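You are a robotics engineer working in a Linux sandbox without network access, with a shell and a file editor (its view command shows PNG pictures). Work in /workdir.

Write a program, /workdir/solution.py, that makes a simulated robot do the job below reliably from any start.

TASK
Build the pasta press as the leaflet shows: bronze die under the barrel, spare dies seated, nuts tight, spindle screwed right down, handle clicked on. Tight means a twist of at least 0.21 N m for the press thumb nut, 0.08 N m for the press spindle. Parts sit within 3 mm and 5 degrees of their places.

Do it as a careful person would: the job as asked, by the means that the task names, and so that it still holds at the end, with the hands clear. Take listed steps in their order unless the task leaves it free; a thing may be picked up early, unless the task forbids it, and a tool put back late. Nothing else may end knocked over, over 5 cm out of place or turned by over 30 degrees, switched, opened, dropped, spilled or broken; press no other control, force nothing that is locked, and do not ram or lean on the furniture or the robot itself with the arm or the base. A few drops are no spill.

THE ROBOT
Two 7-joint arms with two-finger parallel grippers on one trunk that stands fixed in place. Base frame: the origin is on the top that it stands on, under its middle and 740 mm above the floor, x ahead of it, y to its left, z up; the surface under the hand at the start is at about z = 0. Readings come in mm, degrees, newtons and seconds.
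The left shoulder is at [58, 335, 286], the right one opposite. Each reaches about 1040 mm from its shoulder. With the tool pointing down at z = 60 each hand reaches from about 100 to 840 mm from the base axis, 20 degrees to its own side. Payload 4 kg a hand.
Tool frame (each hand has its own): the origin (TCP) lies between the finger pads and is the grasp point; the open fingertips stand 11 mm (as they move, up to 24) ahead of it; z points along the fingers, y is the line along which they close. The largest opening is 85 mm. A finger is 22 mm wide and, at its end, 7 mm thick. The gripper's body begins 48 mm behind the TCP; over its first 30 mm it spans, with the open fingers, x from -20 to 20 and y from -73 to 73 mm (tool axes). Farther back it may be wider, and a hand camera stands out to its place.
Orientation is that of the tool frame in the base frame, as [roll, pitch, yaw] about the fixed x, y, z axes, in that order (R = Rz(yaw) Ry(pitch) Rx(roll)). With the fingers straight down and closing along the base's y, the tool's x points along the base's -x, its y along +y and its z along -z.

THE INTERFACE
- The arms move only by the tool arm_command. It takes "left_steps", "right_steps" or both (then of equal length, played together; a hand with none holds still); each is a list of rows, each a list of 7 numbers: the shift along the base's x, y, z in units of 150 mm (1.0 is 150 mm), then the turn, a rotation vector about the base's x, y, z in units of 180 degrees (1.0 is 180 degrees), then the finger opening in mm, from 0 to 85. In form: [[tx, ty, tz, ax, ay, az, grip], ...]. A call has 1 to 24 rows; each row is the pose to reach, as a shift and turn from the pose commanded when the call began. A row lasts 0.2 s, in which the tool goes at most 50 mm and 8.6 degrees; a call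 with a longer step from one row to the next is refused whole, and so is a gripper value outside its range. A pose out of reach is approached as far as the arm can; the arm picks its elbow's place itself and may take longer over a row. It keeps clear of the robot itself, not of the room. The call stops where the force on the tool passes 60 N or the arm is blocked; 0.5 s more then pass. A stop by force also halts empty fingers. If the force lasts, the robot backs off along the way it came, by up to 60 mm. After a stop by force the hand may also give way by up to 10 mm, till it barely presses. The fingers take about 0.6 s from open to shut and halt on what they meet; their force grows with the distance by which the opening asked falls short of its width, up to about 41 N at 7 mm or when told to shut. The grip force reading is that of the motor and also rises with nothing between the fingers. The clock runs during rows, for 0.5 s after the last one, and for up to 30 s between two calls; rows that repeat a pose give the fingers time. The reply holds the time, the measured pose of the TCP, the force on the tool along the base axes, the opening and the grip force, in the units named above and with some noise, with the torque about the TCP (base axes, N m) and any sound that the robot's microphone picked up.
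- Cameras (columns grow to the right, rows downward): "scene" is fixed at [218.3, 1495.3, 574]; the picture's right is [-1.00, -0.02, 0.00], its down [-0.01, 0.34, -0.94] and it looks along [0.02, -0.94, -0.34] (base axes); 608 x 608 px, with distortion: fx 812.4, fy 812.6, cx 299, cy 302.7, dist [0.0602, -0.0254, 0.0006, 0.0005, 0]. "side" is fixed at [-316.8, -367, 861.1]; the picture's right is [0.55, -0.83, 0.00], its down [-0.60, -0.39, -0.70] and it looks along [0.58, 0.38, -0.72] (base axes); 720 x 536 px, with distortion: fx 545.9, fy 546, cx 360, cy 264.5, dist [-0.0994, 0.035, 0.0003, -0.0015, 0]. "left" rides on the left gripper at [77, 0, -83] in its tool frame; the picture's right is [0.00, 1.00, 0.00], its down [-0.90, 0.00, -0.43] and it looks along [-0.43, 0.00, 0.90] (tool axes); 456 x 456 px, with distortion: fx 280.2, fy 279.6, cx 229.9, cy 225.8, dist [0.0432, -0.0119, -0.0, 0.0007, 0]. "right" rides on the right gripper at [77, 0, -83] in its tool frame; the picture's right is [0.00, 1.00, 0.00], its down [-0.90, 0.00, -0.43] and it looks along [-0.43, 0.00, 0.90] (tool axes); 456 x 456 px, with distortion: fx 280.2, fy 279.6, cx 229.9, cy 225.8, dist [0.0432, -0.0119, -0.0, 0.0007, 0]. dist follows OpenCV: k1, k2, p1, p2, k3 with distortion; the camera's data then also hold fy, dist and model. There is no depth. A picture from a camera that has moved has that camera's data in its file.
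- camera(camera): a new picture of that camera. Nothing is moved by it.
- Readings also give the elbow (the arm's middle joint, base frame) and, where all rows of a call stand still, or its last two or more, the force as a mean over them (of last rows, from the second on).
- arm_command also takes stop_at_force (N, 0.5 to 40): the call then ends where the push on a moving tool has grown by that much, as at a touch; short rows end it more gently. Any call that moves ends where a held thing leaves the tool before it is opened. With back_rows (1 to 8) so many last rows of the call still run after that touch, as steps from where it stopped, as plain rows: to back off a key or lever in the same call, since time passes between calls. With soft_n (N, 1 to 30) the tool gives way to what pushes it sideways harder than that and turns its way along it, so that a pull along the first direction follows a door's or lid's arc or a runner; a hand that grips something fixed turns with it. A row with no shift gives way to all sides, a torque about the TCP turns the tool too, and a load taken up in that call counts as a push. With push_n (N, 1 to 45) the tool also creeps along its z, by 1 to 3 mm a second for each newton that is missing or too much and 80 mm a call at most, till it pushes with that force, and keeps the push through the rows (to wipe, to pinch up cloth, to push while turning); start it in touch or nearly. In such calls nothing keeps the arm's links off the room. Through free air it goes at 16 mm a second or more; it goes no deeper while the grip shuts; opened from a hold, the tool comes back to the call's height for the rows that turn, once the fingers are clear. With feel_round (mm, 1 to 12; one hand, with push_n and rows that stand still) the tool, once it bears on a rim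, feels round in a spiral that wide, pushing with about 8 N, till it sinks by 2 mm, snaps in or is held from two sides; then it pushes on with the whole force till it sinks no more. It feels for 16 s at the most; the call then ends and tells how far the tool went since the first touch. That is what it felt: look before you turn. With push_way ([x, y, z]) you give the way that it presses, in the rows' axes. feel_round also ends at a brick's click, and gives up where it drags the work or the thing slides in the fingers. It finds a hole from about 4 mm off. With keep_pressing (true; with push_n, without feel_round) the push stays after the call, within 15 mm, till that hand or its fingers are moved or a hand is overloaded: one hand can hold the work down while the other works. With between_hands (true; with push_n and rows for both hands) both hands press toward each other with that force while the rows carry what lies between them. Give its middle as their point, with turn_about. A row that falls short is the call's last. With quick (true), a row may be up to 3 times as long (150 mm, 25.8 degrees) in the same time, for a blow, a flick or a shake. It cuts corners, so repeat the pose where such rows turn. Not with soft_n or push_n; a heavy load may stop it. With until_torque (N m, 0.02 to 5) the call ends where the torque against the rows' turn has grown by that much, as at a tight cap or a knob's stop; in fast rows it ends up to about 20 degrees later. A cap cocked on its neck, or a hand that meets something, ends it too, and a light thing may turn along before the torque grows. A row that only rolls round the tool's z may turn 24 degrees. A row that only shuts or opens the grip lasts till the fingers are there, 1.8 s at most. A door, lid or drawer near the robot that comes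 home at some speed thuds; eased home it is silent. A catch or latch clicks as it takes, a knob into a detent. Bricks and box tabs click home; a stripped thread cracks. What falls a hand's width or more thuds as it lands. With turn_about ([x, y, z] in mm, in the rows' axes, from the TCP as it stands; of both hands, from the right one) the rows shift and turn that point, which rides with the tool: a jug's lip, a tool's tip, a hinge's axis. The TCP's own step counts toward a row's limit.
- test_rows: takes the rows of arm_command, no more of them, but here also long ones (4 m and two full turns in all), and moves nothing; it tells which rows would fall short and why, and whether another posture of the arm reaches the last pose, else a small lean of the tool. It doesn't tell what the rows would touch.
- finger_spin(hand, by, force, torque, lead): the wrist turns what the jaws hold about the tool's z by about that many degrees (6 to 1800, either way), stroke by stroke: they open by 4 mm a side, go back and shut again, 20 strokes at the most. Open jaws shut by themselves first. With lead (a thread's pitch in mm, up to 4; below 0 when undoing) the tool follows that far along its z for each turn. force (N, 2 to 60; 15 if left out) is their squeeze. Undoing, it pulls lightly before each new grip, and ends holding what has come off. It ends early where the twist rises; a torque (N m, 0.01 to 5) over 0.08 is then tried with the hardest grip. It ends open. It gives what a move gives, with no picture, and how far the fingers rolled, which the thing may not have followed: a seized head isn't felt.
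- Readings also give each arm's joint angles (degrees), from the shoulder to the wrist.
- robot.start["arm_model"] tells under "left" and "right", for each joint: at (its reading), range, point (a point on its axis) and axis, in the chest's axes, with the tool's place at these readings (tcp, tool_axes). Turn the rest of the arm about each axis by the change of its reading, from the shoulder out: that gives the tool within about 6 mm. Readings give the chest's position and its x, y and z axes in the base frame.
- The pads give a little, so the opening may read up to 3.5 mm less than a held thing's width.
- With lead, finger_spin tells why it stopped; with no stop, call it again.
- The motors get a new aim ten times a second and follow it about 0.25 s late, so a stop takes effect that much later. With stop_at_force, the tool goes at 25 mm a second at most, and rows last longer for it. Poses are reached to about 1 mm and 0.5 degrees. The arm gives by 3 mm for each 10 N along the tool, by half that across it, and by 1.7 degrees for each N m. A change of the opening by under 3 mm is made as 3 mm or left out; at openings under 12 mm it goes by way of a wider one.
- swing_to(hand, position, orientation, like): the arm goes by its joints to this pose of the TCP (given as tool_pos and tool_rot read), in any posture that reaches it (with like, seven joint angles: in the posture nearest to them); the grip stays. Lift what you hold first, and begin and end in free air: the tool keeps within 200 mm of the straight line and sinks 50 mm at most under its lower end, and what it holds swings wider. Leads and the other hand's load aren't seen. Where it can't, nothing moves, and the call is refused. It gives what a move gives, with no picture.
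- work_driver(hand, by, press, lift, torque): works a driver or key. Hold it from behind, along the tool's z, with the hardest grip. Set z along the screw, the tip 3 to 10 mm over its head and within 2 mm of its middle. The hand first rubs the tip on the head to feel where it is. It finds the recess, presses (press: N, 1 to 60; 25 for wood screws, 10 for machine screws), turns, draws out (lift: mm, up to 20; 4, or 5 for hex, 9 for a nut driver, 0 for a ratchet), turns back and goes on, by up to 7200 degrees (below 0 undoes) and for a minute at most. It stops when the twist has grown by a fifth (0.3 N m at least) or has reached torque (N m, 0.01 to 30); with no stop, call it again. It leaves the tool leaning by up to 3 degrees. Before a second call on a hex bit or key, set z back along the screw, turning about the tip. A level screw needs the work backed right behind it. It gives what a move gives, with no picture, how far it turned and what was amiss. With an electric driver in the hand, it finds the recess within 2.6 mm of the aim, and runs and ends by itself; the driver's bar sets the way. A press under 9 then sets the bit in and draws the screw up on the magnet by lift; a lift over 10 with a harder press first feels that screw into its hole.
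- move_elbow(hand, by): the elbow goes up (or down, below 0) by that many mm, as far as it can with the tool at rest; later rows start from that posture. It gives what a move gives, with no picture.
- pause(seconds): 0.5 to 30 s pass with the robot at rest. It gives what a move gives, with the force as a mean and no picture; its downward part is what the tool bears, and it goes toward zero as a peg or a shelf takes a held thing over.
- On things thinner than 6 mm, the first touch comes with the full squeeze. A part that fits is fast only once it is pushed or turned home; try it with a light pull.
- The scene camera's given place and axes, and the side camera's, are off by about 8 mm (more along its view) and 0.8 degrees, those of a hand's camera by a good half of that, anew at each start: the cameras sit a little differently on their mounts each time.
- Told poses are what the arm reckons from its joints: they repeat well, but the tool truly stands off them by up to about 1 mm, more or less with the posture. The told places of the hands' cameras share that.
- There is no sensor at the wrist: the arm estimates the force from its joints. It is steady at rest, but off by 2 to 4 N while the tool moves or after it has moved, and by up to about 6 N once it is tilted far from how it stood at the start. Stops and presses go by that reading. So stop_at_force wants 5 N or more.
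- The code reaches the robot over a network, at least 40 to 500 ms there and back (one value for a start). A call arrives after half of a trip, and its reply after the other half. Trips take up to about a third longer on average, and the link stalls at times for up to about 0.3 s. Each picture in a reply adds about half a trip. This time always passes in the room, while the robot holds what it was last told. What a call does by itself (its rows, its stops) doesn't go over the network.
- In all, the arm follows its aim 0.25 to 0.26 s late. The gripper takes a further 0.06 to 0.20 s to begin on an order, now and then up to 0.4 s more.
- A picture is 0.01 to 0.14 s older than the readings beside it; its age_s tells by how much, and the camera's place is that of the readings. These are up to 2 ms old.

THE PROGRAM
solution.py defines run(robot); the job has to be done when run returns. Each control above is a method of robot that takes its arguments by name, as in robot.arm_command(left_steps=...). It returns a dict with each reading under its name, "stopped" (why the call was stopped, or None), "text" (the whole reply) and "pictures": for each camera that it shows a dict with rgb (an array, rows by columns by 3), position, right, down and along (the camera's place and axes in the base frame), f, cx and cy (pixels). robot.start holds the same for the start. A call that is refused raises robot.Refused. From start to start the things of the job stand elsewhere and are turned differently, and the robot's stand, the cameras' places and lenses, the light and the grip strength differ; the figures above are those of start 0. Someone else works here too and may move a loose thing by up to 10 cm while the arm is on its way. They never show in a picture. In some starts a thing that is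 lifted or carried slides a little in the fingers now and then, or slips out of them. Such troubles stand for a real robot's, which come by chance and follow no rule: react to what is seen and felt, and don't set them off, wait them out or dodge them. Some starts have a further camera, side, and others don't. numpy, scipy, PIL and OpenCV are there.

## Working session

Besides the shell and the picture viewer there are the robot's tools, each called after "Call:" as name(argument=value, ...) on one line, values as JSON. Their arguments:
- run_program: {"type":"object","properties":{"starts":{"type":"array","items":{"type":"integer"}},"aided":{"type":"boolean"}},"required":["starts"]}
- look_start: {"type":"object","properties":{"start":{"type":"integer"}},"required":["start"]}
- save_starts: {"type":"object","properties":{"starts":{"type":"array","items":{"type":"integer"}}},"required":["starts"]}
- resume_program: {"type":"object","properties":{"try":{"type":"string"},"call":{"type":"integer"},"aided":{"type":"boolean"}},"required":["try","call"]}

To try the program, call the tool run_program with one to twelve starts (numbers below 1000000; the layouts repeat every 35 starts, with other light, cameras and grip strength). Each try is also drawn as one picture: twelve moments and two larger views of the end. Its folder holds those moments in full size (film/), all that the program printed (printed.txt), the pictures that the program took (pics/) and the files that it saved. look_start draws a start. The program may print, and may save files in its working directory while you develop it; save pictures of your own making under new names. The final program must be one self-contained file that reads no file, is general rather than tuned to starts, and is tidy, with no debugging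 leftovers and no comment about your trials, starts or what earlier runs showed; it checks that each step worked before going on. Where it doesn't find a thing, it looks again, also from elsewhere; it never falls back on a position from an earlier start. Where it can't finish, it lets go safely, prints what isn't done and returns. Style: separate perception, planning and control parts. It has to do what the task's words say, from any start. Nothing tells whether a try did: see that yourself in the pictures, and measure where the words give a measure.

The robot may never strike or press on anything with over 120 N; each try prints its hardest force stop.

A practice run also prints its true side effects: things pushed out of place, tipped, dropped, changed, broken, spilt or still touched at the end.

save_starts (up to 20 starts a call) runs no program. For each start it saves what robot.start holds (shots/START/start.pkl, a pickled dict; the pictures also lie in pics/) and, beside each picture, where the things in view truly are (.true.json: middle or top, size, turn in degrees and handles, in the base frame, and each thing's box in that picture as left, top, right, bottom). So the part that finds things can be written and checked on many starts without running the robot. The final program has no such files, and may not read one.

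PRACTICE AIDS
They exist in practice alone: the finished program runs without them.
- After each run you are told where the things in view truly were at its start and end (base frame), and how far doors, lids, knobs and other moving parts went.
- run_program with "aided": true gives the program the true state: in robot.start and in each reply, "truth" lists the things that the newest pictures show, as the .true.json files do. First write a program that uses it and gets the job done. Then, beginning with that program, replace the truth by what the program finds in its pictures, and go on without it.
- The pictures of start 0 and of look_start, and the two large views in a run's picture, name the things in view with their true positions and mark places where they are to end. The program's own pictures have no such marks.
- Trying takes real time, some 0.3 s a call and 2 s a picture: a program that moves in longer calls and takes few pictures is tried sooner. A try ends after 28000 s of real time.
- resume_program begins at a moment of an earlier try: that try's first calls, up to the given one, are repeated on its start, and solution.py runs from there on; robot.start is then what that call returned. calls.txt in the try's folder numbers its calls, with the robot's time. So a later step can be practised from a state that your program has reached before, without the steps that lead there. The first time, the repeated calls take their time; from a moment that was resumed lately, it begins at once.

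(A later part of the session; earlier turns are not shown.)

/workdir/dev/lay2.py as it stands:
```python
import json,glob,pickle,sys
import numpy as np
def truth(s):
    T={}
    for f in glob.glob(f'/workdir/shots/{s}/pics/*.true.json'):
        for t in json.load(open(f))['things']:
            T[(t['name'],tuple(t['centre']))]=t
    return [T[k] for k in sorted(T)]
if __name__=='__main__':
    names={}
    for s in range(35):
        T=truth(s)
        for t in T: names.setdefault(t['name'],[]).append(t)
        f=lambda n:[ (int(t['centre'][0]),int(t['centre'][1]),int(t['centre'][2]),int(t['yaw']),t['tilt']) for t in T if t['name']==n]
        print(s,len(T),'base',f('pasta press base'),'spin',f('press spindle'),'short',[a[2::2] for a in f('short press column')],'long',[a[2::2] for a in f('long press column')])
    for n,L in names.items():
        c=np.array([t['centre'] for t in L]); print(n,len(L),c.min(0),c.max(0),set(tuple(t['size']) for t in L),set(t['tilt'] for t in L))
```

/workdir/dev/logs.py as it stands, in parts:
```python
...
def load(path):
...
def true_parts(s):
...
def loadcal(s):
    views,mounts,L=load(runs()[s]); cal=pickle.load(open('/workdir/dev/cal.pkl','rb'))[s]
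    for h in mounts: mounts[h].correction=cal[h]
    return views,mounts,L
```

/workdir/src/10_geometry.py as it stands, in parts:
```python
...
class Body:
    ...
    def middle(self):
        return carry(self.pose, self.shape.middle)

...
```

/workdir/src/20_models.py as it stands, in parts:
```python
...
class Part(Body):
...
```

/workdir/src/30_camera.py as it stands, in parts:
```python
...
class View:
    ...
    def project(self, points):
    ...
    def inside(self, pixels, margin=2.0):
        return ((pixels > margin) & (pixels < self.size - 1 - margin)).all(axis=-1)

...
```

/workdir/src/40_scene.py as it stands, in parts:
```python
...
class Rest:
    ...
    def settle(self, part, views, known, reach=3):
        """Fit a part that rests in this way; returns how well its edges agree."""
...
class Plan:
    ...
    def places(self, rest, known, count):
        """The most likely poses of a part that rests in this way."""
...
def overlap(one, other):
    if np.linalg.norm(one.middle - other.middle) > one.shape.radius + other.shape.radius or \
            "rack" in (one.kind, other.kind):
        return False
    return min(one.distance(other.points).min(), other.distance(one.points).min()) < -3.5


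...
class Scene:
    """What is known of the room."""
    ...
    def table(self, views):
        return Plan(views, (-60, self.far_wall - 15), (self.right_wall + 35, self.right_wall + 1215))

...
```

```bash
cd /workdir && cat src/40_scene.py
```

```text
# ======================================================================================
# Perception: the table and what stands on it
# ======================================================================================

CELL = 2.0      # of the plans that are drawn from the pictures


def level_grid(xs, ys, z):
    return np.stack(np.meshgrid(xs, ys, [float(z)], indexing="ij"), axis=-1)[:, :, 0]


def table_edges(views):
    """Where the wooden top ends on the right and on the far side."""
    xs, ys = np.arange(150.0, 950.0, 5.0), np.arange(-1100.0, 400.0, 5.0)
    grid = level_grid(xs, ys, 0)
    seen, wood = np.zeros((2,) + grid.shape[:2])
    for view in views:
        pixels = view.project(grid)
        shown = view.colours(pixels, view.open_at(0)) > 0.9
        seen += shown
        wood += shown & (view.colours(pixels, view.looks["pale"]) < 0.5)
    near = xs < 700
    right = ys[wood[near].sum(axis=0) > np.maximum(0.5 * seen[near].sum(axis=0), 3)].min()
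    inside = ys > right
    far = xs[wood[:, inside].sum(axis=1) > np.maximum(0.2 * seen[:, inside].sum(axis=1), 3)].max()
    return right, far


class Face:
    """A level patch of one look that a part turns upward: a ring, or a bar along x."""

    def __init__(self, look, level, ring_=None, bar=None, backed=False):
        self.look, self.level, self.ring, self.bar, self.backed = look, level, ring_, bar, backed

    def kernel(self, yaw):
        """Weights that compare the patch with its surroundings in a plan."""
        size = int((max(self.ring or self.bar) * 1.3 + 12) / CELL)
        steps = np.arange(-size, size + 1) * CELL
        x, y, _ = np.moveaxis(carry(turn(-Z * yaw), level_grid(steps, steps, 0)), -1, 0)
        if self.ring:
            out = np.maximum(np.hypot(x, y) - self.ring[1],
                             self.ring[0] - np.hypot(x, y) if self.ring[0] else -99)
        else:
            out = np.maximum(np.abs(x) - self.bar[0], np.abs(y) - self.bar[1])
        inside = ramp(out, 0.5, -1.5) * (out > -14)
        around = ramp(out, 0.5, 2.5) * (out < 7) * (x < self.bar[0] if self.backed else 1)
        return (inside / inside.sum() - around / around.sum()).astype(np.float32)


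class Rest:
    """One way in which a part can rest: its pose at the origin and the faces that it shows."""

    def __init__(self, pose, *faces, turns=None, outline=None):
        self.pose, self.faces, self.outline = pose, faces, outline
        self.turns = turns or (180 if faces[0].bar else 1)

    def settle(self, part, views, known, reach=3):
        """Fit a part that rests in this way; returns how well its edges agree."""
        freedom = ON_LEVEL_TURNING if self.faces[0].bar else ON_LEVEL
        if self.outline:
            fit({part: freedom}, views, known, (2 * reach, reach), look=self.outline)
        if abs(self.pose[2, 2]) < 0.5:
            pitch = unit(np.cross(Z, part.pose[:3, 2]))
            freedom = np.r_[freedom, [[0, 0, 1, 0, 0, 0], [0, 0, 0, *pitch]]]
            fit({part: freedom}, views, known, (1.5 * reach, reach))
        return agreement(fit({part: freedom}, views, known, (reach, 2, 1.5)))


def lying(kind, low_end, high_end):
    """The pose of a round part on its side, its ends' middles at these heights."""
    length = SHAPES[kind].high[2]
    rise = np.degrees(np.arcsin((high_end - low_end) / length))
    return shift(z=(low_end + high_end) / 2) @ turn(Y * (90 - rise)) @ shift(z=-length / 2)


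def upended(kind):
    return shift(z=SHAPES[kind].high[2]) @ turn(X * 180)


STANDING = np.eye(4)
RESTS = {
    "leaflet": [Rest(shift(-5), Face("pale", 4, bar=(5, 210), backed=True))],
    "base": [Rest(STANDING, Face("green", SLAB, bar=(102, 69)), turns=360)],
    "die plate": [Rest(STANDING, Face("green", 12, bar=(88, 28)))],
    "bridge": [Rest(STANDING, Face("green", 12, bar=(88, 18)), Face("brass", 22, (8, 15)))],
    "dish": [Rest(STANDING, Face("pale", 16, bar=(53, 28)), outline="pale")],
    "handle": [Rest(STANDING, Face("brown", 24, bar=(79, 7.5)))],
    "red die": [Rest(STANDING, Face("red", 15, (0, 20)))],
    "long column": [Rest(shift(z=z), Face("brass", z + 100, (4, 8.5))) for z in (10, 0)]
    + [Rest(lying("long column", 8, 8), Face("brass", 11, bar=(50, 7)))],
    "bronze die": [Rest(STANDING, Face("brass", 15, (0, 20)))],
    "piston": [Rest(STANDING, Face("white", 75, (0, 9)), Face("white", 15, (0, 18))),
               Rest(lying("piston", 18.5, 7), Face("white", 20, bar=(37, 9)), turns=360)],
    "barrel": [Rest(STANDING, Face("steel", 64, (18.5, 23.5))),
               Rest(lying("barrel", 27.5, 23), Face("steel", 42, bar=(32, 15)), turns=360)],
    "white die": [Rest(STANDING, Face("white", 15, (0, 20)))],
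    "spindle": [Rest(lying("spindle", 7, 17), Face("steel", 17, bar=(48, 6.5)), turns=360),
                Rest(shift(z=4), Face("steel", 88, (0, 14)), Face("steel", 100, (0, 6)))],
    "short column": [Rest(shift(z=z), Face("steel", z + 62, (4.5, 10))) for z in (0, 10)]
    + [Rest(lying("short column", 10, 10), Face("steel", 16, bar=(31, 7)))],
    "nut": [Rest(STANDING, Face("black", 15, (0, 14)))],
}
COUNTS = {"long column": 2, "short column": 2, "nut": 2}


class Plan:
    """A stretch of the table seen from above, drawn from several views."""

    def __init__(self, views, xs, ys):
        self.views, self.xs, self.ys = views, np.arange(*xs, CELL), np.arange(*ys, CELL)
        self.pixels = {}

    def layer(self, look, level, known):
        """How much each cell has a look at that level, by the views that show it."""
        if level not in self.pixels:
            grid = level_grid(self.xs, self.ys, level)
            self.pixels = {level: [view.project(grid).astype(np.float32) for view in self.views]}
        total, count = 0.0, 0.5
        for view, pixels in zip(self.views, self.pixels[level]):
            shown = view.colours(pixels, view.open_at(level, known))
            total, count = total + shown * view.colours(pixels, view.looks[look]), count + shown
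        return total / count

    def places(self, rest, known, count):
        """The most likely poses of a part that rests in this way."""
        layers = [self.layer(face.look, face.level, known) for face in rest.faces]
        length = max(rest.faces[0].bar or (100,))
        yaws = np.arange(0, min(rest.turns, 180), max(2.0, 360 / length)) - 90
        scores = np.array([np.mean([cv2.filter2D(layer, -1, face.kernel(yaw), borderType=cv2.BORDER_CONSTANT)
                                    for layer, face in zip(layers, rest.faces)], axis=0) for yaw in yaws])
        best = scores.max(axis=0)
        rows, columns = np.nonzero((best == ndimage.maximum_filter(best, 11)) & (best > 0.12))
        order = np.argsort(-best[rows, columns])[:count]
        return [(planar(self.xs[i], self.ys[j], 0, yaws[scores[:, i, j].argmax()] + flip) @ rest.pose,
                 best[i, j])
                for i, j in zip(rows[order], columns[order]) for flip in range(0, rest.turns, 180)]

    def candidates(self, kind, known, count=3):
        """Parts of a kind that the views may show beside the known ones, the likeliest first."""
        found = []
        for rest in RESTS[kind]:
            for pose, score in self.places(rest, known, count):
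                part = Part(kind, pose)
                if not any(overlap(part, other) for other in known):
                    views = [view for view in self.views if view.inside(view.project(part.middle), -20)]
                    part.rest, part.score = rest, score * rest.settle(part, views, known)
                    found.append(part)
        return sorted(found, key=lambda part: -part.score)


def overlap(one, other):
    if np.linalg.norm(one.middle - other.middle) > one.shape.radius + other.shape.radius or \
            "rack" in (one.kind, other.kind):
        return False
    return min(one.distance(other.points).min(), other.distance(one.points).min()) < -3.5


def rack_under(columns, views, known):
    """The rack, if two long columns stand on its pegs."""
    near, far = sorted((column.pose[:3, 3] for column in columns), key=lambda foot: -foot[1])
    if min(near[2], far[2]) < 5 or abs(np.linalg.norm(far - near) - 55) > 8:
        return None
    rack = Part("rack", planar(*(near + far)[:2] / 2, 0, heading(far - near)))
    fit({rack: ON_LEVEL_TURNING * [0.1, 0.1, 0, 0, 0, 0.3]}, views, known, (4, 3, 2))
    return rack


GREEN_KINDS = ("base", "die plate", "bridge")
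OTHER_KINDS = ("dish", "handle", "red die", "long column", "bronze die", "piston", "barrel",
               "white die", "spindle", "short column", "nut")
LIKELY = 0.07       # the least score of a part that is believed


class Scene:
    """What is known of the room."""

    def __init__(self):
        self.right_wall = self.far_wall = None
        self.parts = []
        self.rejected = []
        self.unknown = []       # bodies that stand for what has not been seen yet

    @property
    def bodies(self):
        return self.parts + self.unknown

    def all(self, kind):
        return [part for part in self.parts if part.kind == kind]

    def one(self, kind):
        return next(iter(self.all(kind)), None)

    def lacks(self, kinds):
        return [kind for kind in kinds if len(self.all(kind)) < COUNTS.get(kind, 1)]

    def find_walls(self, views):
        right, self.far_wall = table_edges(views)
        self.right_wall = right - WINDOW_FRAME

    def table(self, views):
        return Plan(views, (-60, self.far_wall - 15), (self.right_wall + 35, self.right_wall + 1215))

    def find_large(self, views):
        """The leaflet and the green parts, which show even to cameras that are not calibrated."""
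        plan = self.table(views)
        for kind in self.lacks(("leaflet",) + GREEN_KINDS):
            rest = RESTS[kind][0]
            for pose, score in plan.places(rest, self.parts, 3):
                part = Part(kind, pose)
                if score > 0.25 and not any(overlap(part, other) for other in self.parts):
                    part.rest, part.score = rest, score
                    self.parts.append(part)
                    break

    def calibrate(self, views):
        """Correct the cameras' mounts by the green parts, which they saw from several sides."""
        mounts = list({view.mount: None for view in views})
        green = {part: ON_LEVEL_TURNING for part in self.parts if part.kind in GREEN_KINDS}
        fit(green, views, self.parts, (16, 12, 8, 5), mounts, "green")
        fit(green, views, self.parts, (5, 4, 3), mounts)
        base, poses = self.one("base"), {}
        for flip in (0, 180):
            base.pose = base.pose @ turn(Z * flip)
            poses[agreement(fit({base: ON_LEVEL_TURNING}, views, self.parts, (2,)))] = base.pose
        self.dbg = list(poses)
        base.pose = poses[max(poses)]
        quality = agreement(fit(green, views, self.parts, (4, 3, 2, 2, 1.5, 1.5), mounts))
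        fit({part: ON_LEVEL_TURNING for part in self.all("leaflet")}, views, self.parts, (8, 5, 3))
        return quality

    def find_small(self, plan, kinds):
        for kind in self.lacks(kinds):
            for part in plan.candidates(kind, self.parts, 2 + COUNTS.get(kind, 1)):
                if part.score > LIKELY and self.lacks([kind]) and \
                        not any(overlap(part, other) for other in self.parts):
                    self.parts.append(part)
                else:
                    self.rejected.append(part)
            if kind == "long column" and len(self.all(kind)) == 2:
                self.parts += filter(None, [rack_under(self.all(kind), plan.views, self.parts)])
```

```bash
cd /workdir && cat src/50_planning.py src/60_control.py src/65_crew.py
```

```text
# ======================================================================================
# Planning: arm postures, clearances and routes
# ======================================================================================

class Kinematics:
    """One arm's chain.  Postures keep joint 3 near zero, so the elbow stands upright."""

    def __init__(self, model, chest):
        self.at = np.array(model["at"], float)
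        self.range = np.array(model["range"], float)
        self.points = carry(chest, model["point"])
        self.axes = unit(np.array(model["axis"], float)) @ chest[:3, :3].T
        tool = shift(*model["tcp"])
        tool[:3, :3] = Rotation.from_matrix(np.array(model["tool_axes"]).T).as_matrix()
        self.tool = chest @ tool
        self.shoulder = self.points[1]
        self.upper = np.linalg.norm(self.points[3] - self.points[1])
        self.fore = np.linalg.norm(self.points[5] - self.points[3])
        self.wrist = carry(inverse(self.tool), self.points[5])

    def forward(self, joints):
        """Tool poses, joint points and joint axes for rows of joint angles."""
        joints = np.atleast_2d(joints)
        pose = np.tile(np.eye(4), (len(joints), 1, 1))
        points, axes = np.zeros((2, len(joints), 7, 3))
        for i, (point, axis) in enumerate(zip(self.points, self.axes)):
            points[:, i] = pose[:, :3, :3] @ point + pose[:, :3, 3]
            axes[:, i] = pose[:, :3, :3] @ axis
            angle = np.radians(joints[:, i] - self.at[i])[:, None, None]
            skew = np.cross(np.eye(3), axis)
            step = np.tile(np.eye(4), (len(joints), 1, 1))
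            step[:, :3, :3] += np.sin(angle) * skew + (1 - np.cos(angle)) * (skew @ skew)
            step[:, :3, 3] = point - step[:, :3, :3] @ point
            pose = pose @ step
        return pose @ self.tool, points, axes

    def refine(self, joints, poses, free, rounds):
        """Damped least squares on the free joints; also tells which poses were reached."""
        joints = np.array(joints, float)
        for _ in range(rounds + 1):
            tools, points, axes = self.forward(joints)
            turns = Rotation.from_matrix(poses[:, :3, :3] @ tools[:, :3, :3].transpose(0, 2, 1))
            error = np.c_[(poses[:, :3, 3] - tools[:, :3, 3]) / 1000, turns.as_rotvec()]
            slope = np.concatenate([np.cross(axes, tools[:, None, :3, 3] - points) / 1000, axes],
                                   axis=2) * np.array(free)[:, None]
            normal = slope.transpose(0, 2, 1) @ slope + 1e-5 * np.eye(6)
            step = (slope @ np.linalg.solve(normal, error[..., None]))[..., 0]
            joints += np.degrees(np.clip(step, -0.4, 0.4))
        return joints, np.linalg.norm(error * [1, 1, 1, 0.2, 0.2, 0.2], axis=1) < 1e-3

    def postures(self, poses, twist=0.0):
        """Joint angles for tool poses, with joint 3 at `twist`; NaN where out of reach."""
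        poses = np.array(poses)
        arm = poses[:, :3, :3] @ self.wrist + poses[:, :3, 3] - self.shoulder
        length = np.linalg.norm(arm, axis=1)
        bend = np.arccos(np.clip((length ** 2 - self.upper ** 2 - self.fore ** 2)
                                 / (2 * self.upper * self.fore), -0.9, 0.995))
        lead = np.arctan2(self.fore * np.sin(bend), self.upper + self.fore * np.cos(bend))
        joints = np.zeros((len(poses), 7))
        joints[:, 0] = np.degrees(np.arctan2(arm[:, 1], arm[:, 0])) * np.sign(self.axes[0, 2])
        joints[:, 1] = np.degrees(np.arccos(arm[:, 2] / length) - lead)
        joints[:, 2] = twist
        joints[:, 3] = np.degrees(bend)
        tools, _, axes = self.forward(joints)
        pitch = unit(np.cross(np.cross(axes[:, 4], axes[:, 5]), axes[:, 4]))
        frame = np.stack([np.cross(pitch, axes[:, 4]), pitch, axes[:, 4]], axis=2)
        left = frame.transpose(0, 2, 1) @ poses[:, :3, :3] @ tools[:, :3, :3].transpose(0, 2, 1) @ frame
        roll = np.degrees(np.arctan2(left[:, 1, 2], left[:, 0, 2]))
        flip = np.abs(roll) > 120
        joints[:, 4] = wrap(roll + 180 * flip)
        joints[:, 5] = np.degrees(np.arccos(np.clip(left[:, 2, 2], -1, 1))) * np.where(flip, -1, 1)
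        spin = np.degrees(np.arctan2(left[:, 2, 1], -left[:, 2, 0])) + 180 * flip
        joints[:, 6] = spin * np.sign(np.sum(axes[:, 4] * axes[:, 6], axis=1))
        joints, reached = self.refine(joints, poses, [1, 1, 0, 1, 1, 1, 1], 7)
        joints = wrap(joints)
        joints[~(reached & self.allows(joints))] = np.nan
        return joints

    def follow(self, joints, poses):
        """The postures through which the arm goes from `joints` along poses; None if it can't."""
        path = []
        for pose in poses:
            (joints,), (reached,) = self.refine([joints], pose[None], np.ones(7), 2)
            if not (reached and self.allows(joints, 0.5)):
                return None
            path.append(joints)

    def allows(self, joints, share=1.0):
        margin = share * np.array([8, 5, 8, 4, 8, 4, 8])
        margin_low = margin + share * np.array([0, 0, 0, 12, 0, 0, 0])
        return ((joints > self.range[:, 0] + margin_low) & (joints < self.range[:, 1] - margin)).all(axis=-1)

    def bodies(self, joints):
        """The foot, upper arm, forearm and wrist in one posture."""
        (tool,), (points,), _ = self.forward(joints)
        return [Body(FOOT, shift(*points[0, :2])), Body(UPPER_ARM, frame_along(points[1], points[3])),
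                Body(FOREARM, frame_along(points[3], points[5])), Body(WRIST, tool)]

    def limbs(self, joints):
        """Tool poses, and the middles of balls that fill the upper arm, forearm and wrist."""
        tools, points, axes = self.forward(joints)
        corners = points[:, [1, 3, 5, 6]]
        balls = [corners[:, i] + share * (corners[:, i + 1] - corners[:, i])
                 for i, shares in enumerate([(0.4, 0.6, 0.8), (0.2, 0.4, 0.6, 0.8), (0, 0.3)])
                 for share in shares]
        balls += [points[:, 3] + side * axes[:, 3] for side in (-25, 25)]
        return tools, np.stack(balls, axis=1)


LIMB_RADIUS = 48.0
LIMB_ROOM = 12.0
TWISTS = (0.0, -25.0, 25.0, -50.0, 50.0)
WINDOW_FRAME = 12.0     # how far the window's frame stands out from the right wall


def viewpoint(camera, target, distance_, yaw, lean):
    """The tool pose from which its camera has the target in the clear part of its picture."""
    sight = carry(camera, unit(np.array([0, -0.25, 1])) * distance_)
    return tool_pose(target, yaw, lean) @ shift(*-sight)


def straight(start, end, step=12.0, angle=5.0):
    """Poses on the straight way from one pose to another, without the first."""
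    count = int(max(1, np.ceil(distance(start, end) / step), np.ceil(angle_between(start, end) / angle)))
    vector, offset = turn_of(end @ inverse(start)), end[:3, 3] - start[:3, 3]
    return [moved(turned_about(start, vector * i / count, start[:3, 3]), offset * i / count)
            for i in range(1, count + 1)]


class Obstacles:
    """Everything that one arm has to keep clear of, as points and as bounding planes."""

    def __init__(self, scene, robot_points, own_foot, without=()):
        others = np.concatenate([body.points for body in scene.bodies if body not in without]
                                + [robot_points])
        self.cloud = np.concatenate([others, own_foot])
        self.tall = others[others[:, 2] > 90]
        self.right_wall, self.far_wall = scene.right_wall, scene.far_wall

    def clearance(self, shape, pose, enough):
        """The gap between a shape and the nearest obstacle, counted up to `enough`."""
        middle = carry(pose, shape.middle)
        near = self.cloud[np.sum((self.cloud - middle) ** 2, axis=1) < (shape.radius + enough) ** 2]
        near = carry(inverse(pose), near)
        near = near[((near > shape.low - enough) & (near < shape.high + enough)).all(axis=1)]
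        gap = shape.distance(near).min() if len(near) else enough
        hull = carry(pose, shape.hull)
        return min(gap, enough, hull[:, 1].min() - self.right_wall, self.far_wall - hull[:, 0].max())

    def limb_clearance(self, balls):
        balls = balls.reshape(-1, 3)
        wall = self.right_wall + WINDOW_FRAME * (balls[:, 0] < 300)
        gap = min((balls[:, 1] - wall).min(), self.far_wall - balls[:, 0].max(), balls[:, 2].min())
        return min(gap, spatial.distance.cdist(balls, self.tall).min()) - LIMB_RADIUS


class Router:
    """Finds ways for one arm, with its hand and load, among obstacles."""

    def __init__(self, kinematics, obstacles, opening, load=None):
        self.kinematics, self.obstacles = kinematics, obstacles
        self.shapes = [(hand_shape(round(opening)), np.eye(4))] + ([load] if load else [])

    def clearance(self, tool, enough):
        return min(self.obstacles.clearance(shape, tool @ grip, enough) for shape, grip in self.shapes)

    def height(self, tool):
        return min(carry(tool @ grip, shape.hull)[:, 2].min() for shape, grip in self.shapes)

    def stances(self, tools, room):
        """For each tool pose with so much room: its index and a posture that reaches it."""
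        twists = [self.kinematics.postures(tools, twist) for twist in TWISTS]
        for index, tool in enumerate(tools):
            postures = [option[index] for option in twists if not np.isnan(option[index, 0])]
            if postures and self.clearance(tool, room) >= room:
                for posture in postures:
                    if self.obstacles.limb_clearance(self.kinematics.limbs(posture)[1]) > LIMB_ROOM:
                        yield index, posture
                        break

    def free(self, start, end, margin):
        """Whether a swing between two postures is clear; near its ends less room will do."""
        ends = self.kinematics.forward([start, end])[0]
        count = 2 + int(max(np.abs(end - start).max() / 4, distance(*ends) / 15))
        tools, balls = self.kinematics.limbs(np.linspace(start, end, count))
        chord = unit(ends[1, :3, 3] - ends[0, :3, 3])
        stray = np.linalg.norm(np.cross(tools[:, :3, 3] - ends[0, :3, 3], chord), axis=1)
        if stray.max() > 150 or tools[:, 2, 3].min() < ends[:, 2, 3].min() - 35:
            return False
        end_gaps = [self.obstacles.limb_clearance(balls[i]) for i in (0, -1)]
        if self.obstacles.limb_clearance(balls) < min(LIMB_ROOM, min(end_gaps)) - 5:
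            return False
        end_gaps = [min(self.clearance(end, margin), self.height(end)) for end in ends]
        for i in np.argsort(np.abs(np.arange(count) - count / 2)):
            need = min([margin] + [gap - 1.5 + 0.15 * distance(tools[i], end)
                                   for gap, end in zip(end_gaps, ends)])
            if self.height(tools[i]) < need or self.clearance(tools[i], margin) < need:
                return False
        return True

    def roomy(self, joints, margin):
        (tool,), balls = self.kinematics.limbs(joints)
        return self.obstacles.limb_clearance(balls) > LIMB_ROOM and \
            min(self.height(tool), self.clearance(tool, margin)) >= margin

    def lifted(self, joints, height):
        """The posture with the tool raised to a height, and drawn in or out if it has to be."""
        tool = self.kinematics.forward(joints)[0][0]
        if tool[2, 3] > height - 20:
            return joints
        outward = unit((tool[:3, 3] - self.kinematics.shoulder) * [1, 1, 0])
        options = self.kinematics.postures(
            [moved(tool, outward * out + Z * (height - tool[2, 3])) for out in (0, -50, 60, -110, 130)],
            joints[2])
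        for option in options:
            if np.abs(option - joints).max() < 100 and \
                    self.obstacles.limb_clearance(self.kinematics.limbs(option)[1]) > LIMB_ROOM:
                return option
        return None

    def route(self, start, goal, margin=20.0):
        """Postures to swing through from start to goal, or None."""
        known = {}

        def clear(way):
            for a, b in zip(way, way[1:]):
                key = a.tobytes() + b.tobytes()
                if key not in known:
                    known[key] = a is b or ((b is goal or self.roomy(b, margin))
                                            and self.free(a, b, margin))
                if not known[key]:
                    return False
            return True

        def ways():
            yield [start, goal]
            for height in (200, 290, 370, 450):
                a, b = self.lifted(start, height), self.lifted(goal, height)
                c = self.lifted((start + goal) / 2, height)
                for way in ([a], [b], [c], [a, b], [a, c, b]):
                    if all(posture is not None for posture in way):
                        yield [start] + way + [goal]
            random = np.random.default_rng(0)
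            for _ in range(60):
                a, b = (self.lifted(end, random.uniform(150, 450)) for end in (start, goal))
                c = (start + goal) / 2 + random.normal(0, [20, 15, 0, 20, 25, 20, 50])
                if a is not None and b is not None and self.kinematics.allows(c):
                    yield [start, a, c, b, goal]

        for way in ways():
            if clear(way):
                return [b for a, b in zip(way, way[1:]) if a is not b]
        return None


# ======================================================================================
# Control: the arms
# ======================================================================================

class Trouble(Exception):
    """A step that did not work out."""


def pose_from_reading(position, angles):
    pose = shift(*position)
    pose[:3, :3] = Rotation.from_euler("xyz", angles, degrees=True).as_matrix()
    return pose


def floats(values):
    return [float(value) for value in values]


class Link:
    """The robot, with its newest readings."""

    def __init__(self, robot):
        self.robot = robot
        self.readings = dict(robot.start)
        self.Refused = robot.Refused

    def call(self, control, **arguments):
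        reply = getattr(self.robot, control)(**arguments)
        self.readings.update(reply)
        return reply


class Arm:
    """One arm: its readings, its commanded pose (`aim`) and the moves that it can make."""

    def __init__(self, link, name):
        self.link, self.name = link, name
        start = link.robot.start
        chest = shift(*start["chest position"])
        chest[:3, :3] = Rotation.from_matrix(np.array(start["chest axes"]).T).as_matrix()
        self.kinematics = Kinematics(start["arm_model"][name], chest)
        self.foot = cylinder(48, 0, 340, shift(*self.kinematics.points[0, :2])).surface(12)
        self.aim = self.pose
        self.opening = min(85.0, self.gap)
        self.mount = Mount(start["pictures"][name])
        self.first_view = self.view_of(start["pictures"][name])
        self.camera = inverse(self.pose) @ self.first_view.told
        self.part = None        # what the fingers hold,
        self.hold = None        # and its pose in the tool's frame

    def reading(self, name):
        return np.array(self.link.readings[f"{self.name}_{name}"], float)

    @property
    def pose(self):
        return pose_from_reading(self.reading("tool_pos"), self.reading("tool_rot"))

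    @property
    def joints(self):
        return self.reading("joint angles")

    @property
    def gap(self):
        return float(self.reading("finger_gap"))

    @property
    def force(self):
        return self.reading("ft_force")

    def view_of(self, picture):
        return View(picture, self.mount, Body(Shape(finger_solids(self.gap)), self.pose))

    def look(self):
        return self.view_of(self.link.call("camera", camera=self.name)["pictures"][self.name])

    def rows(self, poses):
        return [floats([*(pose[:3, 3] - self.aim[:3, 3]) / 150,
                        *turn_of(pose @ inverse(self.aim)) / 180, self.opening]) for pose in poses]

    def run(self, poses, **options):
        """Go through poses, a row each; the last reply tells whether that was stopped."""
        for first in range(0, len(poses), 24):
            batch = poses[first:first + 24]
            reply = self.link.call("arm_command", **{f"{self.name}_steps": self.rows(batch)}, **options)
            self.aim = batch[-1]
            if reply["stopped"] or distance(self.aim, self.pose) > 8 or "push_n" in options:
                self.aim = self.pose
            if reply["stopped"]:
                break
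        return reply

    def move(self, goal, step=30.0, rest=0, **options):
        return self.run(straight(self.aim, goal, step, 7.5) + [goal] * rest, **options)

    def grip(self, opening):
        self.opening = float(np.clip(opening, 0, 85))
        return self.run([self.aim])

    def swing(self, joints, goal=None):
        """Go by the joints to a posture; False if the arm refuses to."""
        goal = self.kinematics.forward(joints)[0][0] if goal is None else goal
        angles = Rotation.from_matrix(goal[:3, :3]).as_euler("xyz", degrees=True)
        try:
            reply = self.link.call("swing_to", hand=self.name, position=floats(goal[:3, 3]),
                                   orientation=floats(angles), like=floats(joints))
        except self.link.Refused:
            return False
        self.aim = goal if distance(goal, self.pose) < 3 else self.pose
        if reply["stopped"]:
            raise Trouble(f"the {self.name} arm was stopped on its way: {reply['stopped']}")
        return True



class Crew:
    """Both arms, and their ways through the scene."""

    def __init__(self, robot, scene):
        self.link, self.scene = Link(robot), scene
        self.arms = self.left, self.right = Arm(self.link, "left"), Arm(self.link, "right")

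    def other(self, arm):
        return self.left if arm is self.right else self.right

    def obstacles(self, arm, without=(), other_joints=None):
        other = self.other(arm)
        (tool,), (balls,) = other.kinematics.limbs(other.joints if other_joints is None else other_joints)
        points = [TRUNK, other.foot, (balls[:, None] + LIMB_RADIUS * BALL).reshape(-1, 3),
                  carry(tool, hand_shape(other.gap).points[::4])]
        if other.part:
            points.append(carry(tool @ other.hold, other.part.shape.points))
        return Obstacles(self.scene, np.concatenate(points), arm.foot,
                         (*without, arm.part, other.part))

    def router(self, arm):
        load = (arm.part.shape, arm.hold) if arm.part else None
        return Router(arm.kinematics, self.obstacles(arm), arm.gap, load)

    def travel(self, arm, goals, room=10.0):
        """Swing to the first of the tool poses that has room and a clear way; returns its index."""
        router, tries = self.router(arm), 0
        for index, posture in router.stances(goals, room):
            way = router.route(arm.joints, posture)
            if way and all(arm.swing(joints) for joints in way[:-1]) and arm.swing(posture, goals[index]):
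                return index
            tries += 1
            if tries == 4:
                break
        raise Trouble(f"the {arm.name} arm finds no way")

    def rest_poses(self, arm):
        """Poses tucked in beside the arm's own foot, the most outward first."""
        side = 1 if arm is self.left else -1
        return [tool_pose([*carry(turn(Z * side * angle), X * out)[:2] + arm.kinematics.shoulder[:2], 330],
                          side * angle) for out in (230, 300) for angle in range(60, -21, -10)]

    def rest(self, arm):
        self.travel(arm, self.rest_poses(arm), room=20.0)
```

```bash
cd /workdir && ls dev runs shots | head -120; cat dev/core.py dev/build.py dev/logs.py dev/t8.py dev/t9.py dev/run_survey.py dev/fake.py dev/dry.py
```

```text
dev:
build.py
cal.pkl
cal0.pkl
cal0.py
core.py
dry.py
fake.py
kin0.py
kin1.py
lay2.py
laymap.py
layouts.py
lib0.py
logs.py
meas0.py
mosaic.py
ortho0.py
rect0.py
run_survey.py
scene0.pkl
scene10.pkl
scene2.pkl
scene24.pkl
scene3.pkl
scene4.pkl
scene5.pkl
scene6.pkl
scene7.pkl
sheet.py
t1.py
t10.py
t2.py
t3.py
t4.py
t5.py
t6.py
t7.py
t8.py
t9.py

runs:
003_start4
004_start0
005_start0
006_start0
007_start0
008_start0
009_start24
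009_start6
010_start0
010_start10
010_start2
010_start3
010_start4
010_start5
010_start6
010_start7

shots:
0
1
10
11
12
13
14
15
16
17
18
19
2
20
21
22
23
24
25
26
27
28
29
3
30
31
32
33
34
4
5
6
7
8
9
import glob as _g,sys,pickle,time
sys.path.insert(0,'/workdir/dev')
for _f in sorted(_g.glob('/workdir/src/*.py')): exec(compile(open(_f).read(),_f,'exec'))
def kin_of(st,h):
    chest=shift(*st['chest position']); return Kinematics(st['arm_model'][h],chest)
def start_of(s): return pickle.load(open(f'/workdir/shots/{s}/start.pkl','rb'))
import glob,sys
src=''.join(open(f).read() for f in sorted(glob.glob('/workdir/src/*.py')))
for f in sys.argv[1:]: src+='\n\n'+open(f).read()
open('/workdir/solution.py','w').write(src)
exec(open('/workdir/dev/core.py').read())
from PIL import Image
from lay2 import truth
import glob
NAMES={'pasta press base':'base','catch dish':'dish','short press column':'short column','long press column':'long column','press barrel':'barrel','press piston':'piston','press bridge':'bridge','press thumb nut':'nut','press spindle':'spindle'}
def load(path):
    L=pickle.load(open(path+'/log.pkl','rb')); mounts={h:Mount(L['start']['pictures'][h]) for h in('left','right')}; views=[]
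    def mk(h,pic,r,tag):
        o='left' if h=='right' else 'right'; P=lambda h:pose_from_reading(r[h+'_tool_pos'],r[h+'_tool_rot'])
        rob=[Body(finger_shape(round(r[h+'_finger_gap'])),P(h)),TRUNK,Body(hand_shape(round(r[o+'_finger_gap'])),P(o))]+kin_of(L['start'],h).bodies(np.array(r[h+'_joint angles']))[:2]+kin_of(L['start'],o).bodies(np.array(r[o+'_joint angles']))
        v=View(pic,mounts[h],rob); v.tag=tag; v.side=h; v.r=r; views.append(v)
    for h in mounts: mk(h,L['start']['pictures'][h],L['start'],'start')
    for e in L['log']: mk(e['hand'],e['picture'],e['readings'],e['tag'])
    return views,mounts,L
def true_parts(s):
    out=[]
    for t in truth(s):
        k=NAMES.get(t['name'],t['name']); sh=SHAPES[k]
        P=planar(*t['centre'],t['yaw'])
        if t['tilt']>20: P=P@turn(X*t['tilt'])
        P=P@shift(z=-sh.middle[2])
        if t['tilt']<3: P[2,3]=round(P[2,3]/10)*10
        p=Part(k,P); p.t=t; out.append(p)
    return out
def runs():
    r={}
    for p in sorted(glob.glob('/workdir/runs/009_start24')+glob.glob('/workdir/runs/01[01]_start*')): r[int(p.split('start')[1])]=p
    return r
def overlay(v,bodies,scale=2,color=(255,0,255)):
    im=cv2.resize(v.image.clip(0,255).astype(np.uint8),None,fx=scale,fy=scale,interpolation=cv2.INTER_CUBIC)
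    for b in bodies:
        c=Contour(b,v,[o for o in bodies if o is not b])
        for p in c.pixels if len(c) else []:
            q=((p+.5)*scale-.5).round().astype(int); im[q[1],q[0]]=color
    return im
def grid_of(ims,n,path='/workdir/view/a.png'):
    ims=list(ims); H=max(i.shape[0] for i in ims);W=max(i.shape[1] for i in ims)
    ims=[np.pad(i,((0,H-i.shape[0]),(0,W-i.shape[1]),(0,0))) for i in ims]
    while len(ims)%n: ims.append(np.zeros_like(ims[0]))
    Image.fromarray(np.vstack([np.hstack(ims[i:i+n]) for i in range(0,len(ims),n)]).astype(np.uint8)).save(path)
def loadcal(s):
    views,mounts,L=load(runs()[s]); cal=pickle.load(open('/workdir/dev/cal.pkl','rb'))[s]
    for h in mounts: mounts[h].correction=cal[h]
    return views,mounts,L
exec(open('/workdir/dev/logs.py').read())
def check(s,show=False):
    views,mounts,L=load(runs()[s]); sv=[v for v in views if v.tag!='cal']; T=true_parts(s)
    t=time.time(); sc=Scene(); sc.find_walls(sv); sc.find_large(sv); t1=time.time()
    q=sc.calibrate(views); t2=time.time()
    sc.find_small(sc.table(views),OTHER_KINDS)
    out=[]
    for p in sc.parts:
        tt=[x for x in T if x.kind==p.kind]
        e=min([np.linalg.norm(x.middle-p.middle) for x in tt]) if tt else -1
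        a=np.degrees(np.arccos(np.clip(min(tt,key=lambda x:np.linalg.norm(x.middle-p.middle)).pose[:3,2]@p.pose[:3,2],-1,1))) if tt else 0
        if p.kind=='base': a=abs(wrap(yaw_of(p.pose)-tt[0].t['yaw']))
        rej=[x.score for x in sc.rejected if x.kind==p.kind and (np.linalg.norm(x.middle-p.middle)>1 ) and not any(y.kind==x.kind and y is not p and np.linalg.norm(x.middle-y.middle)<12 for y in sc.parts)]
        if p.kind not in('rack','leaflet'): out.append(f"{p.kind[:3]} {p.score:.2f}/{max(rej+[0]):.2f}"+(f" E{e:.0f}" if e>2 else '')+(f" A{a:.0f}" if a>4 else ''))
    print(s,'q%.2f'%q,np.round(sc.dbg,2),'lacks',sc.lacks(GREEN_KINDS+OTHER_KINDS+('rack','leaflet')),np.round([t1-t,t2-t1,time.time()-t2]),'|',', '.join(out),flush=True)
    pickle.dump(([(p.kind,p.pose) for p in sc.parts],sc.right_wall,sc.far_wall),open(f'dev/scene{s}.pkl','wb'))
    return sc,views
if __name__=='__main__':
    from multiprocessing import Pool
    def f(s): check(s)
    cv2.setNumThreads(1)
    with Pool(2) as P: P.map(f,[int(a) for a in sys.argv[1:]] or list(runs()),1)
exec(open('/workdir/dev/logs.py').read())
def crop(v,parts,p,r=45,sc=3):
    im=overlay(v,[p],sc,(255,0,255)); c=(v.project(p.middle)*sc).astype(int); im=np.pad(im,((r*sc,r*sc),(r*sc,r*sc),(0,0)))
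    return im[c[1]:c[1]+2*r*sc,c[0]:c[0]+2*r*sc]
ims=[]
for a in sys.argv[1:]:
    s,k=a.split(':'); s=int(s)
    views,mounts,L=loadcal(s); P=[Part(*x) for x in pickle.load(open(f'dev/scene{s}.pkl','rb'))[0]]
    p=[q for q in P if q.kind==k][0]; print(a,p.middle.round())
    vs=sorted([v for v in views if v.shows(p.middle[None],[q for q in P if q is not p])[0]],key=lambda v:np.linalg.norm(v.eye-p.middle))
    ims+=[crop(v,P,p) for v in (vs*3)[:3]]
grid_of(ims,6)
import pickle, time
LOG=[]
def snap(crew,arm,tag):
    crew.link.call('pause',seconds=0.5)
    r=crew.link.call('camera',camera=arm.name)
    LOG.append(dict(tag=tag,hand=arm.name,picture=r['pictures'][arm.name],readings={k:v for k,v in crew.link.readings.items() if k not in('pictures','text','truth','arm_model')},truth=r.get('truth')))

def run(robot, truth0=None):
    scene=Scene(); crew=Crew(robot,scene)
    right,far=table_edges([a.first_view for a in crew.arms])
    scene.right_wall,scene.far_wall=right-12,far
    scene.furniture=[Body(Shape([box((0,760),(-800,800),(215,235))]),np.eye(4))]
    scene.furniture[0].shape.points=box((120,760),(-800,800),(234,235)).surface(25)
    tr=truth0 or robot.start['truth']
    base=[t for t in tr if t['name']=='pasta press base'][0]
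    try:
        for arm in crew.arms:
            if arm is crew.left: crew.rest(crew.right)
            lanes=[right+1030,right+760] if arm is crew.left else [right+490,right+220]
            spots=[(490,lanes[0]),(190,lanes[0]),(190,lanes[1]),(490,lanes[1])]
            for x,y in spots:
                out=heading(np.array([x,y])-arm.kinematics.shoulder[:2])
                opts=sorted(itertools.product((0,-30,30,-60,60,-90,90),(0,12,-12,24,36)),key=lambda o:abs(o[0])+2*abs(o[1]))
                goals=[viewpoint(arm.camera,(x,y,0),420,yaw,lean) for yaw,lean in opts]+[viewpoint(arm.camera,(x+90,y,0),420,yaw,lean) for yaw,lean in opts]; opts=opts*2
                t=time.process_time()
                i=crew.travel(arm,goals,25)
                (arm.name,(x,y),opts[i],np.round(arm.joints),round(distance(arm.pose,goals[i]),1),round(time.process_time()-t,2),crew.link.readings['time_s'])
                snap(crew,arm,'survey')
            out=heading(np.array(base['centre'][:2])-arm.kinematics.shoulder[:2])
            for yaw in(-135,-45,45,135):
                opts=sorted(itertools.product((0,-15,15),(0,10,-10,-20,20)),key=lambda o:abs(o[0])+2*abs(o[1]))
                goals=[viewpoint(arm.camera,(*base['centre'][:2],0),380,out+yaw+d,lean) for d,lean in opts]
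                i=crew.travel(arm,goals,15)
                (arm.name,'cal',yaw,opts[i],np.round(arm.joints),round(distance(arm.pose,goals[i]),1),crew.link.readings['time_s'])
                arm.grip({-135:85,-45:55,45:25,135:85}[yaw])
                snap(crew,arm,'cal')
            crew.rest(arm)
    finally:
        if not truth0: pickle.dump(dict(log=LOG,start=robot.start),open('log.pkl','wb'))
# a kinematic stand-in for the robot, for dry runs of planning code
class Fake:
    class Refused(Exception): pass
    def __init__(s,n):
        s.start=start_of(n); s.r=dict(s.start); s.k={h:kin_of(s.start,h) for h in('left','right')}; s.log=[]
    def set(s,h,j):
        T=s.k[h].forward(j)[0][0]
        s.r[h+'_tool_pos']=T[:3,3]; s.r[h+'_tool_rot']=Rotation.from_matrix(T[:3,:3]).as_euler('xyz',degrees=True); s.r[h+'_joint angles']=np.array(j)
    def swing_to(s,hand,position,orientation,like):
        s.log.append(('swing',hand,np.round(position),np.round(like))); s.set(hand,like); return dict(s.r)
    def camera(s,camera): return dict(s.r)
    def pause(s,seconds): return dict(s.r)
    def arm_command(s,left_steps=None,right_steps=None,**o):
        for h,rows in(('left',left_steps),('right',right_steps)):
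            if rows:
                T=pose_from_reading(s.r[h+'_tool_pos'],s.r[h+'_tool_rot'])
                P=[moved(turned_about(T,np.array(r[3:6])*180,T[:3,3]),np.array(r[:3])*150) for r in rows]
                path=s.k[h].follow(s.r[h+'_joint angles'],P)
                if path is None: print('FAKE: falls short',h)
                else: s.set(h,path[-1])
                s.r[h+'_finger_gap']=rows[-1][6]
        return dict(s.r)
exec(open('/workdir/dev/core.py').read()); exec(open('/workdir/dev/fake.py').read()); exec(open('/workdir/dev/run_survey.py').read())
from lay2 import truth
for s in map(int,sys.argv[1:]):
    f=Fake(s); print('START',s)
    try: run(f,truth(s))
    except Trouble as e: print('TROUBLE',e)
    print(len(f.log),'swings')
```

View /workdir/start0/pics/000_side.png

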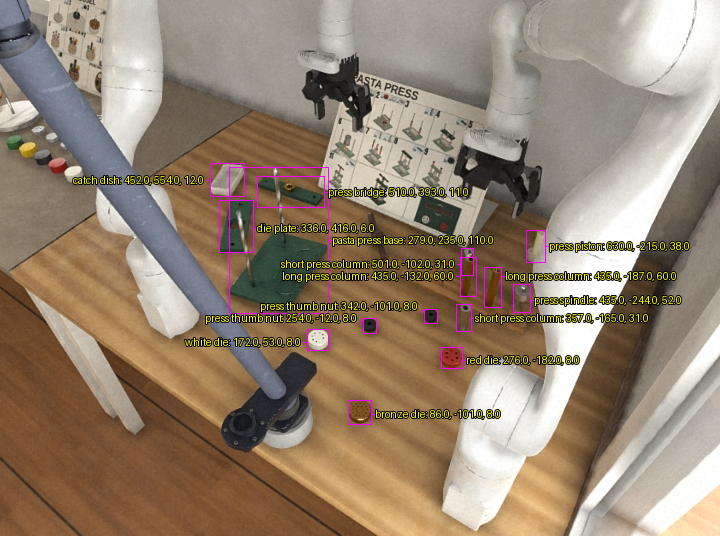

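```bash
cd /workdir && cat > dev/t11.py <<'E'
exec(open('/workdir/dev/logs.py').read())
for a in sys.argv[1:]:
    s,k=a.split(':'); s=int(s)
    views,mounts,L=loadcal(s); P=[Part(*x) for x in pickle.load(open(f'dev/scene{s}.pkl','rb'))[0]]
    _,rw,fw=pickle.load(open(f'dev/scene{s}.pkl','rb'))
    sc=Scene(); sc.right_wall,sc.far_wall=rw,fw
    order=('leaflet',)+GREEN_KINDS+OTHER_KINDS
    known=[p for p in P if p.kind=='rack' or order.index(p.kind)<order.index(k)]
    T=[t for t in true_parts(s) if t.kind==k]; print(a,[t.middle.round() for t in T],[(p.kind,p.middle.round()) for p in P if min(np.linalg.norm(p.middle-t.middle) for t in T)<90])
    plan=sc.table(views)
    for rest in RESTS[k]:
        for pose,score in plan.places(rest,known,5):
            p=Part(k,pose); m=p.middle.round()
            ov=[o.kind for o in known if overlap(p,o)]
            vs=[v for v in views if v.inside(v.project(p.middle),-20)]
            ag=rest.settle(p,vs,known)
            print('  ',m,round(float(score),2),ov,'->',p.middle.round(),round(ag,2),[o.kind for o in known if overlap(p,o)])
E
OMP_NUM_THREADS=1 python3 dev/t11.py 0:dish 24:dish 24:spindle 5:spindle 6:spindle
```

```text
0:dish [array([452., 554.,  12.])] []
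   [308. 395.  12.] 0.62 ['die plate'] -> [307. 397.  12.] 0.2 ['die plate']
   [362. 433.  12.] 0.57 ['die plate'] -> [358. 433.  12.] 0.19 ['die plate']
   [286. 381.  12.] 0.48 ['die plate'] -> [289. 382.  12.] 0.1 ['die plate']
   [448. 545.  12.] 0.4 [] -> [450. 555.  12.] 0.51 []
   [454. 565.  12.] 0.4 [] -> [450. 555.  12.] 0.5 []
24:dish [array([513., 405.,  12.])] []
   [292. 306.  12.] 0.61 ['die plate'] -> [293. 312.  12.] 0.13 ['die plate']
   [330. 368.  12.] 0.59 ['die plate'] -> [329. 368.  12.] 0.24 ['die plate']
   [320. 352.  12.] 0.55 ['die plate'] -> [319. 353.  12.] 0.18 ['die plate']
   [510. 406.  12.] 0.51 [] -> [512. 407.  12.] 0.62 []
   [100. 196.  12.] 0.3 ['bridge'] -> [102. 195.  12.] 0.11 ['bridge']
24:spindle [array([ 304., -319.,   12.])] []
   [514. 260.  12.] 0.53 ['leaflet'] -> [519. 260.   8.] 0.28 ['leaflet']
   [514. 260.  12.] 0.53 ['leaflet'] -> [519. 262.   9.] 0.3 ['leaflet']
   [518.  76.  12.] 0.53 ['leaflet'] -> [521.  76.   9.] 0.24 ['leaflet']
   [518.  76.  12.] 0.53 ['leaflet'] -> [523.  79.   8.] 0.24 ['leaflet']
   [516. 182.  12.] 0.52 ['leaflet'] -> [521. 183.   8.] 0.25 ['leaflet']
   [516. 182.  12.] 0.52 ['leaflet'] -> [521. 183.   8.] 0.27 ['leaflet']
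   [516. 156.  12.] 0.51 ['leaflet'] -> [521. 158.   8.] 0.22 ['leaflet']
   [516. 156.  12.] 0.51 ['leaflet'] -> [522. 159.   7.] 0.23 ['leaflet']
   [518.  44.  12.] 0.51 ['leaflet'] -> [522.  46.   9.] 0.29 ['leaflet']
   [518.  44.  12.] 0.51 ['leaflet'] -> [524.  42.   8.] 0.22 ['leaflet']
   [ 698. -252.   52.] 0.37 [] -> [ 697. -250.   52.] 0.1 []
   [ 688. -126.   52.] 0.37 [] -> [ 690. -125.   52.] 0.08 []
   [ -42. -352.   52.] 0.36 [] -> [ -43. -349.   52.] 0.12 []
   [ 108. -360.   52.] 0.35 [] -> [ 109. -358.   52.] 0.14 []
   [ -54. -476.   52.] 0.33 [] -> [ -53. -477.   52.] 0.03 []
5:spindle [array([ 376., -231.,   12.])] [('nut', array([ 315., -183.,    8.]))]
   [564. -60.  12.] 0.62 ['leaflet'] -> [570. -61.  10.] 0.24 ['leaflet']
   [564. -60.  12.] 0.62 ['leaflet'] -> [565. -59.  10.] 0.21 ['leaflet']
   [564. -28.  12.] 0.61 ['leaflet'] -> [566. -27.  10.] 0.17 ['leaflet']
   [564. -28.  12.] 0.61 ['leaflet'] -> [566. -27.  10.] 0.19 ['leaflet']
   [572. 260.  12.] 0.59 ['leaflet'] -> [576. 260.   8.] 0.31 ['leaflet']
   [572. 260.  12.] 0.59 ['leaflet'] -> [576. 261.   9.] 0.3 ['leaflet']
   [570. 218.  12.] 0.58 ['leaflet'] -> [572. 217.  12.] 0.19 ['leaflet']
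   [570. 218.  12.] 0.58 ['leaflet'] -> [574. 222.  11.] 0.29 ['leaflet']
   [ 374. -230.   12.] 0.58 [] -> [ 374. -231.   15.] 0.27 []
   [ 374. -230.   12.] 0.58 [] -> [ 376. -231.   13.] 0.41 []
   [-52. 128.  52.] 0.37 [] -> [-51. 130.  52.] 0.1 []
   [ 646. -552.   52.] 0.36 [] -> [ 646. -552.   52.] 0.04 []
   [ 102. -368.   52.] 0.32 [] -> [ 100. -367.   52.] 0.09 []
   [628. 302.  52.] 0.31 ['leaflet'] -> [629. 302.  52.] 0.16 ['leaflet']
   [ 614. -106.   52.] 0.3 ['leaflet'] -> [ 615. -107.   52.] 0.12 ['leaflet']
6:spindle [array([ 434., -309.,   12.])] []
   [518. 418.  12.] 0.6 ['leaflet'] -> [523. 419.   8.] 0.29 ['leaflet']
   [518. 418.  12.] 0.6 ['leaflet'] -> [523. 419.   8.] 0.27 ['leaflet']
   [518. 142.  12.] 0.6 ['leaflet'] -> [519. 141.  11.] 0.21 ['leaflet']
   [518. 142.  12.] 0.6 ['leaflet'] -> [519. 140.  12.] 0.25 ['leaflet']
   [520.  92.  12.] 0.58 ['leaflet'] -> [525.  94.  10.] 0.32 ['leaflet']
   [520.  92.  12.] 0.58 ['leaflet'] -> [523.  94.  11.] 0.28 ['leaflet']
   [520. 236.  12.] 0.56 ['leaflet'] -> [524. 235.   8.] 0.24 ['leaflet']
   [520. 236.  12.] 0.56 ['leaflet'] -> [524. 238.   9.] 0.21 ['leaflet']
   [ 434. -308.   12.] 0.56 [] -> [ 434. -309.   12.] 0.49 []
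   [ 434. -308.   12.] 0.56 [] -> [ 435. -306.   11.] 0.26 []
   [642. 574.  52.] 0.37 [] -> [642. 575.  52.] 0.04 []
   [ -54. -252.   52.] 0.33 [] -> [ -55. -251.   52.] 0.06 []
   [ -46. -286.   52.] 0.33 [] -> [ -44. -284.   52.] 0.05 []
   [  92. -284.   52.] 0.31 [] -> [  91. -286.   52.] 0.12 []
   [592. 478.  52.] 0.31 [] -> [592. 478.  52.] 0.08 []
```

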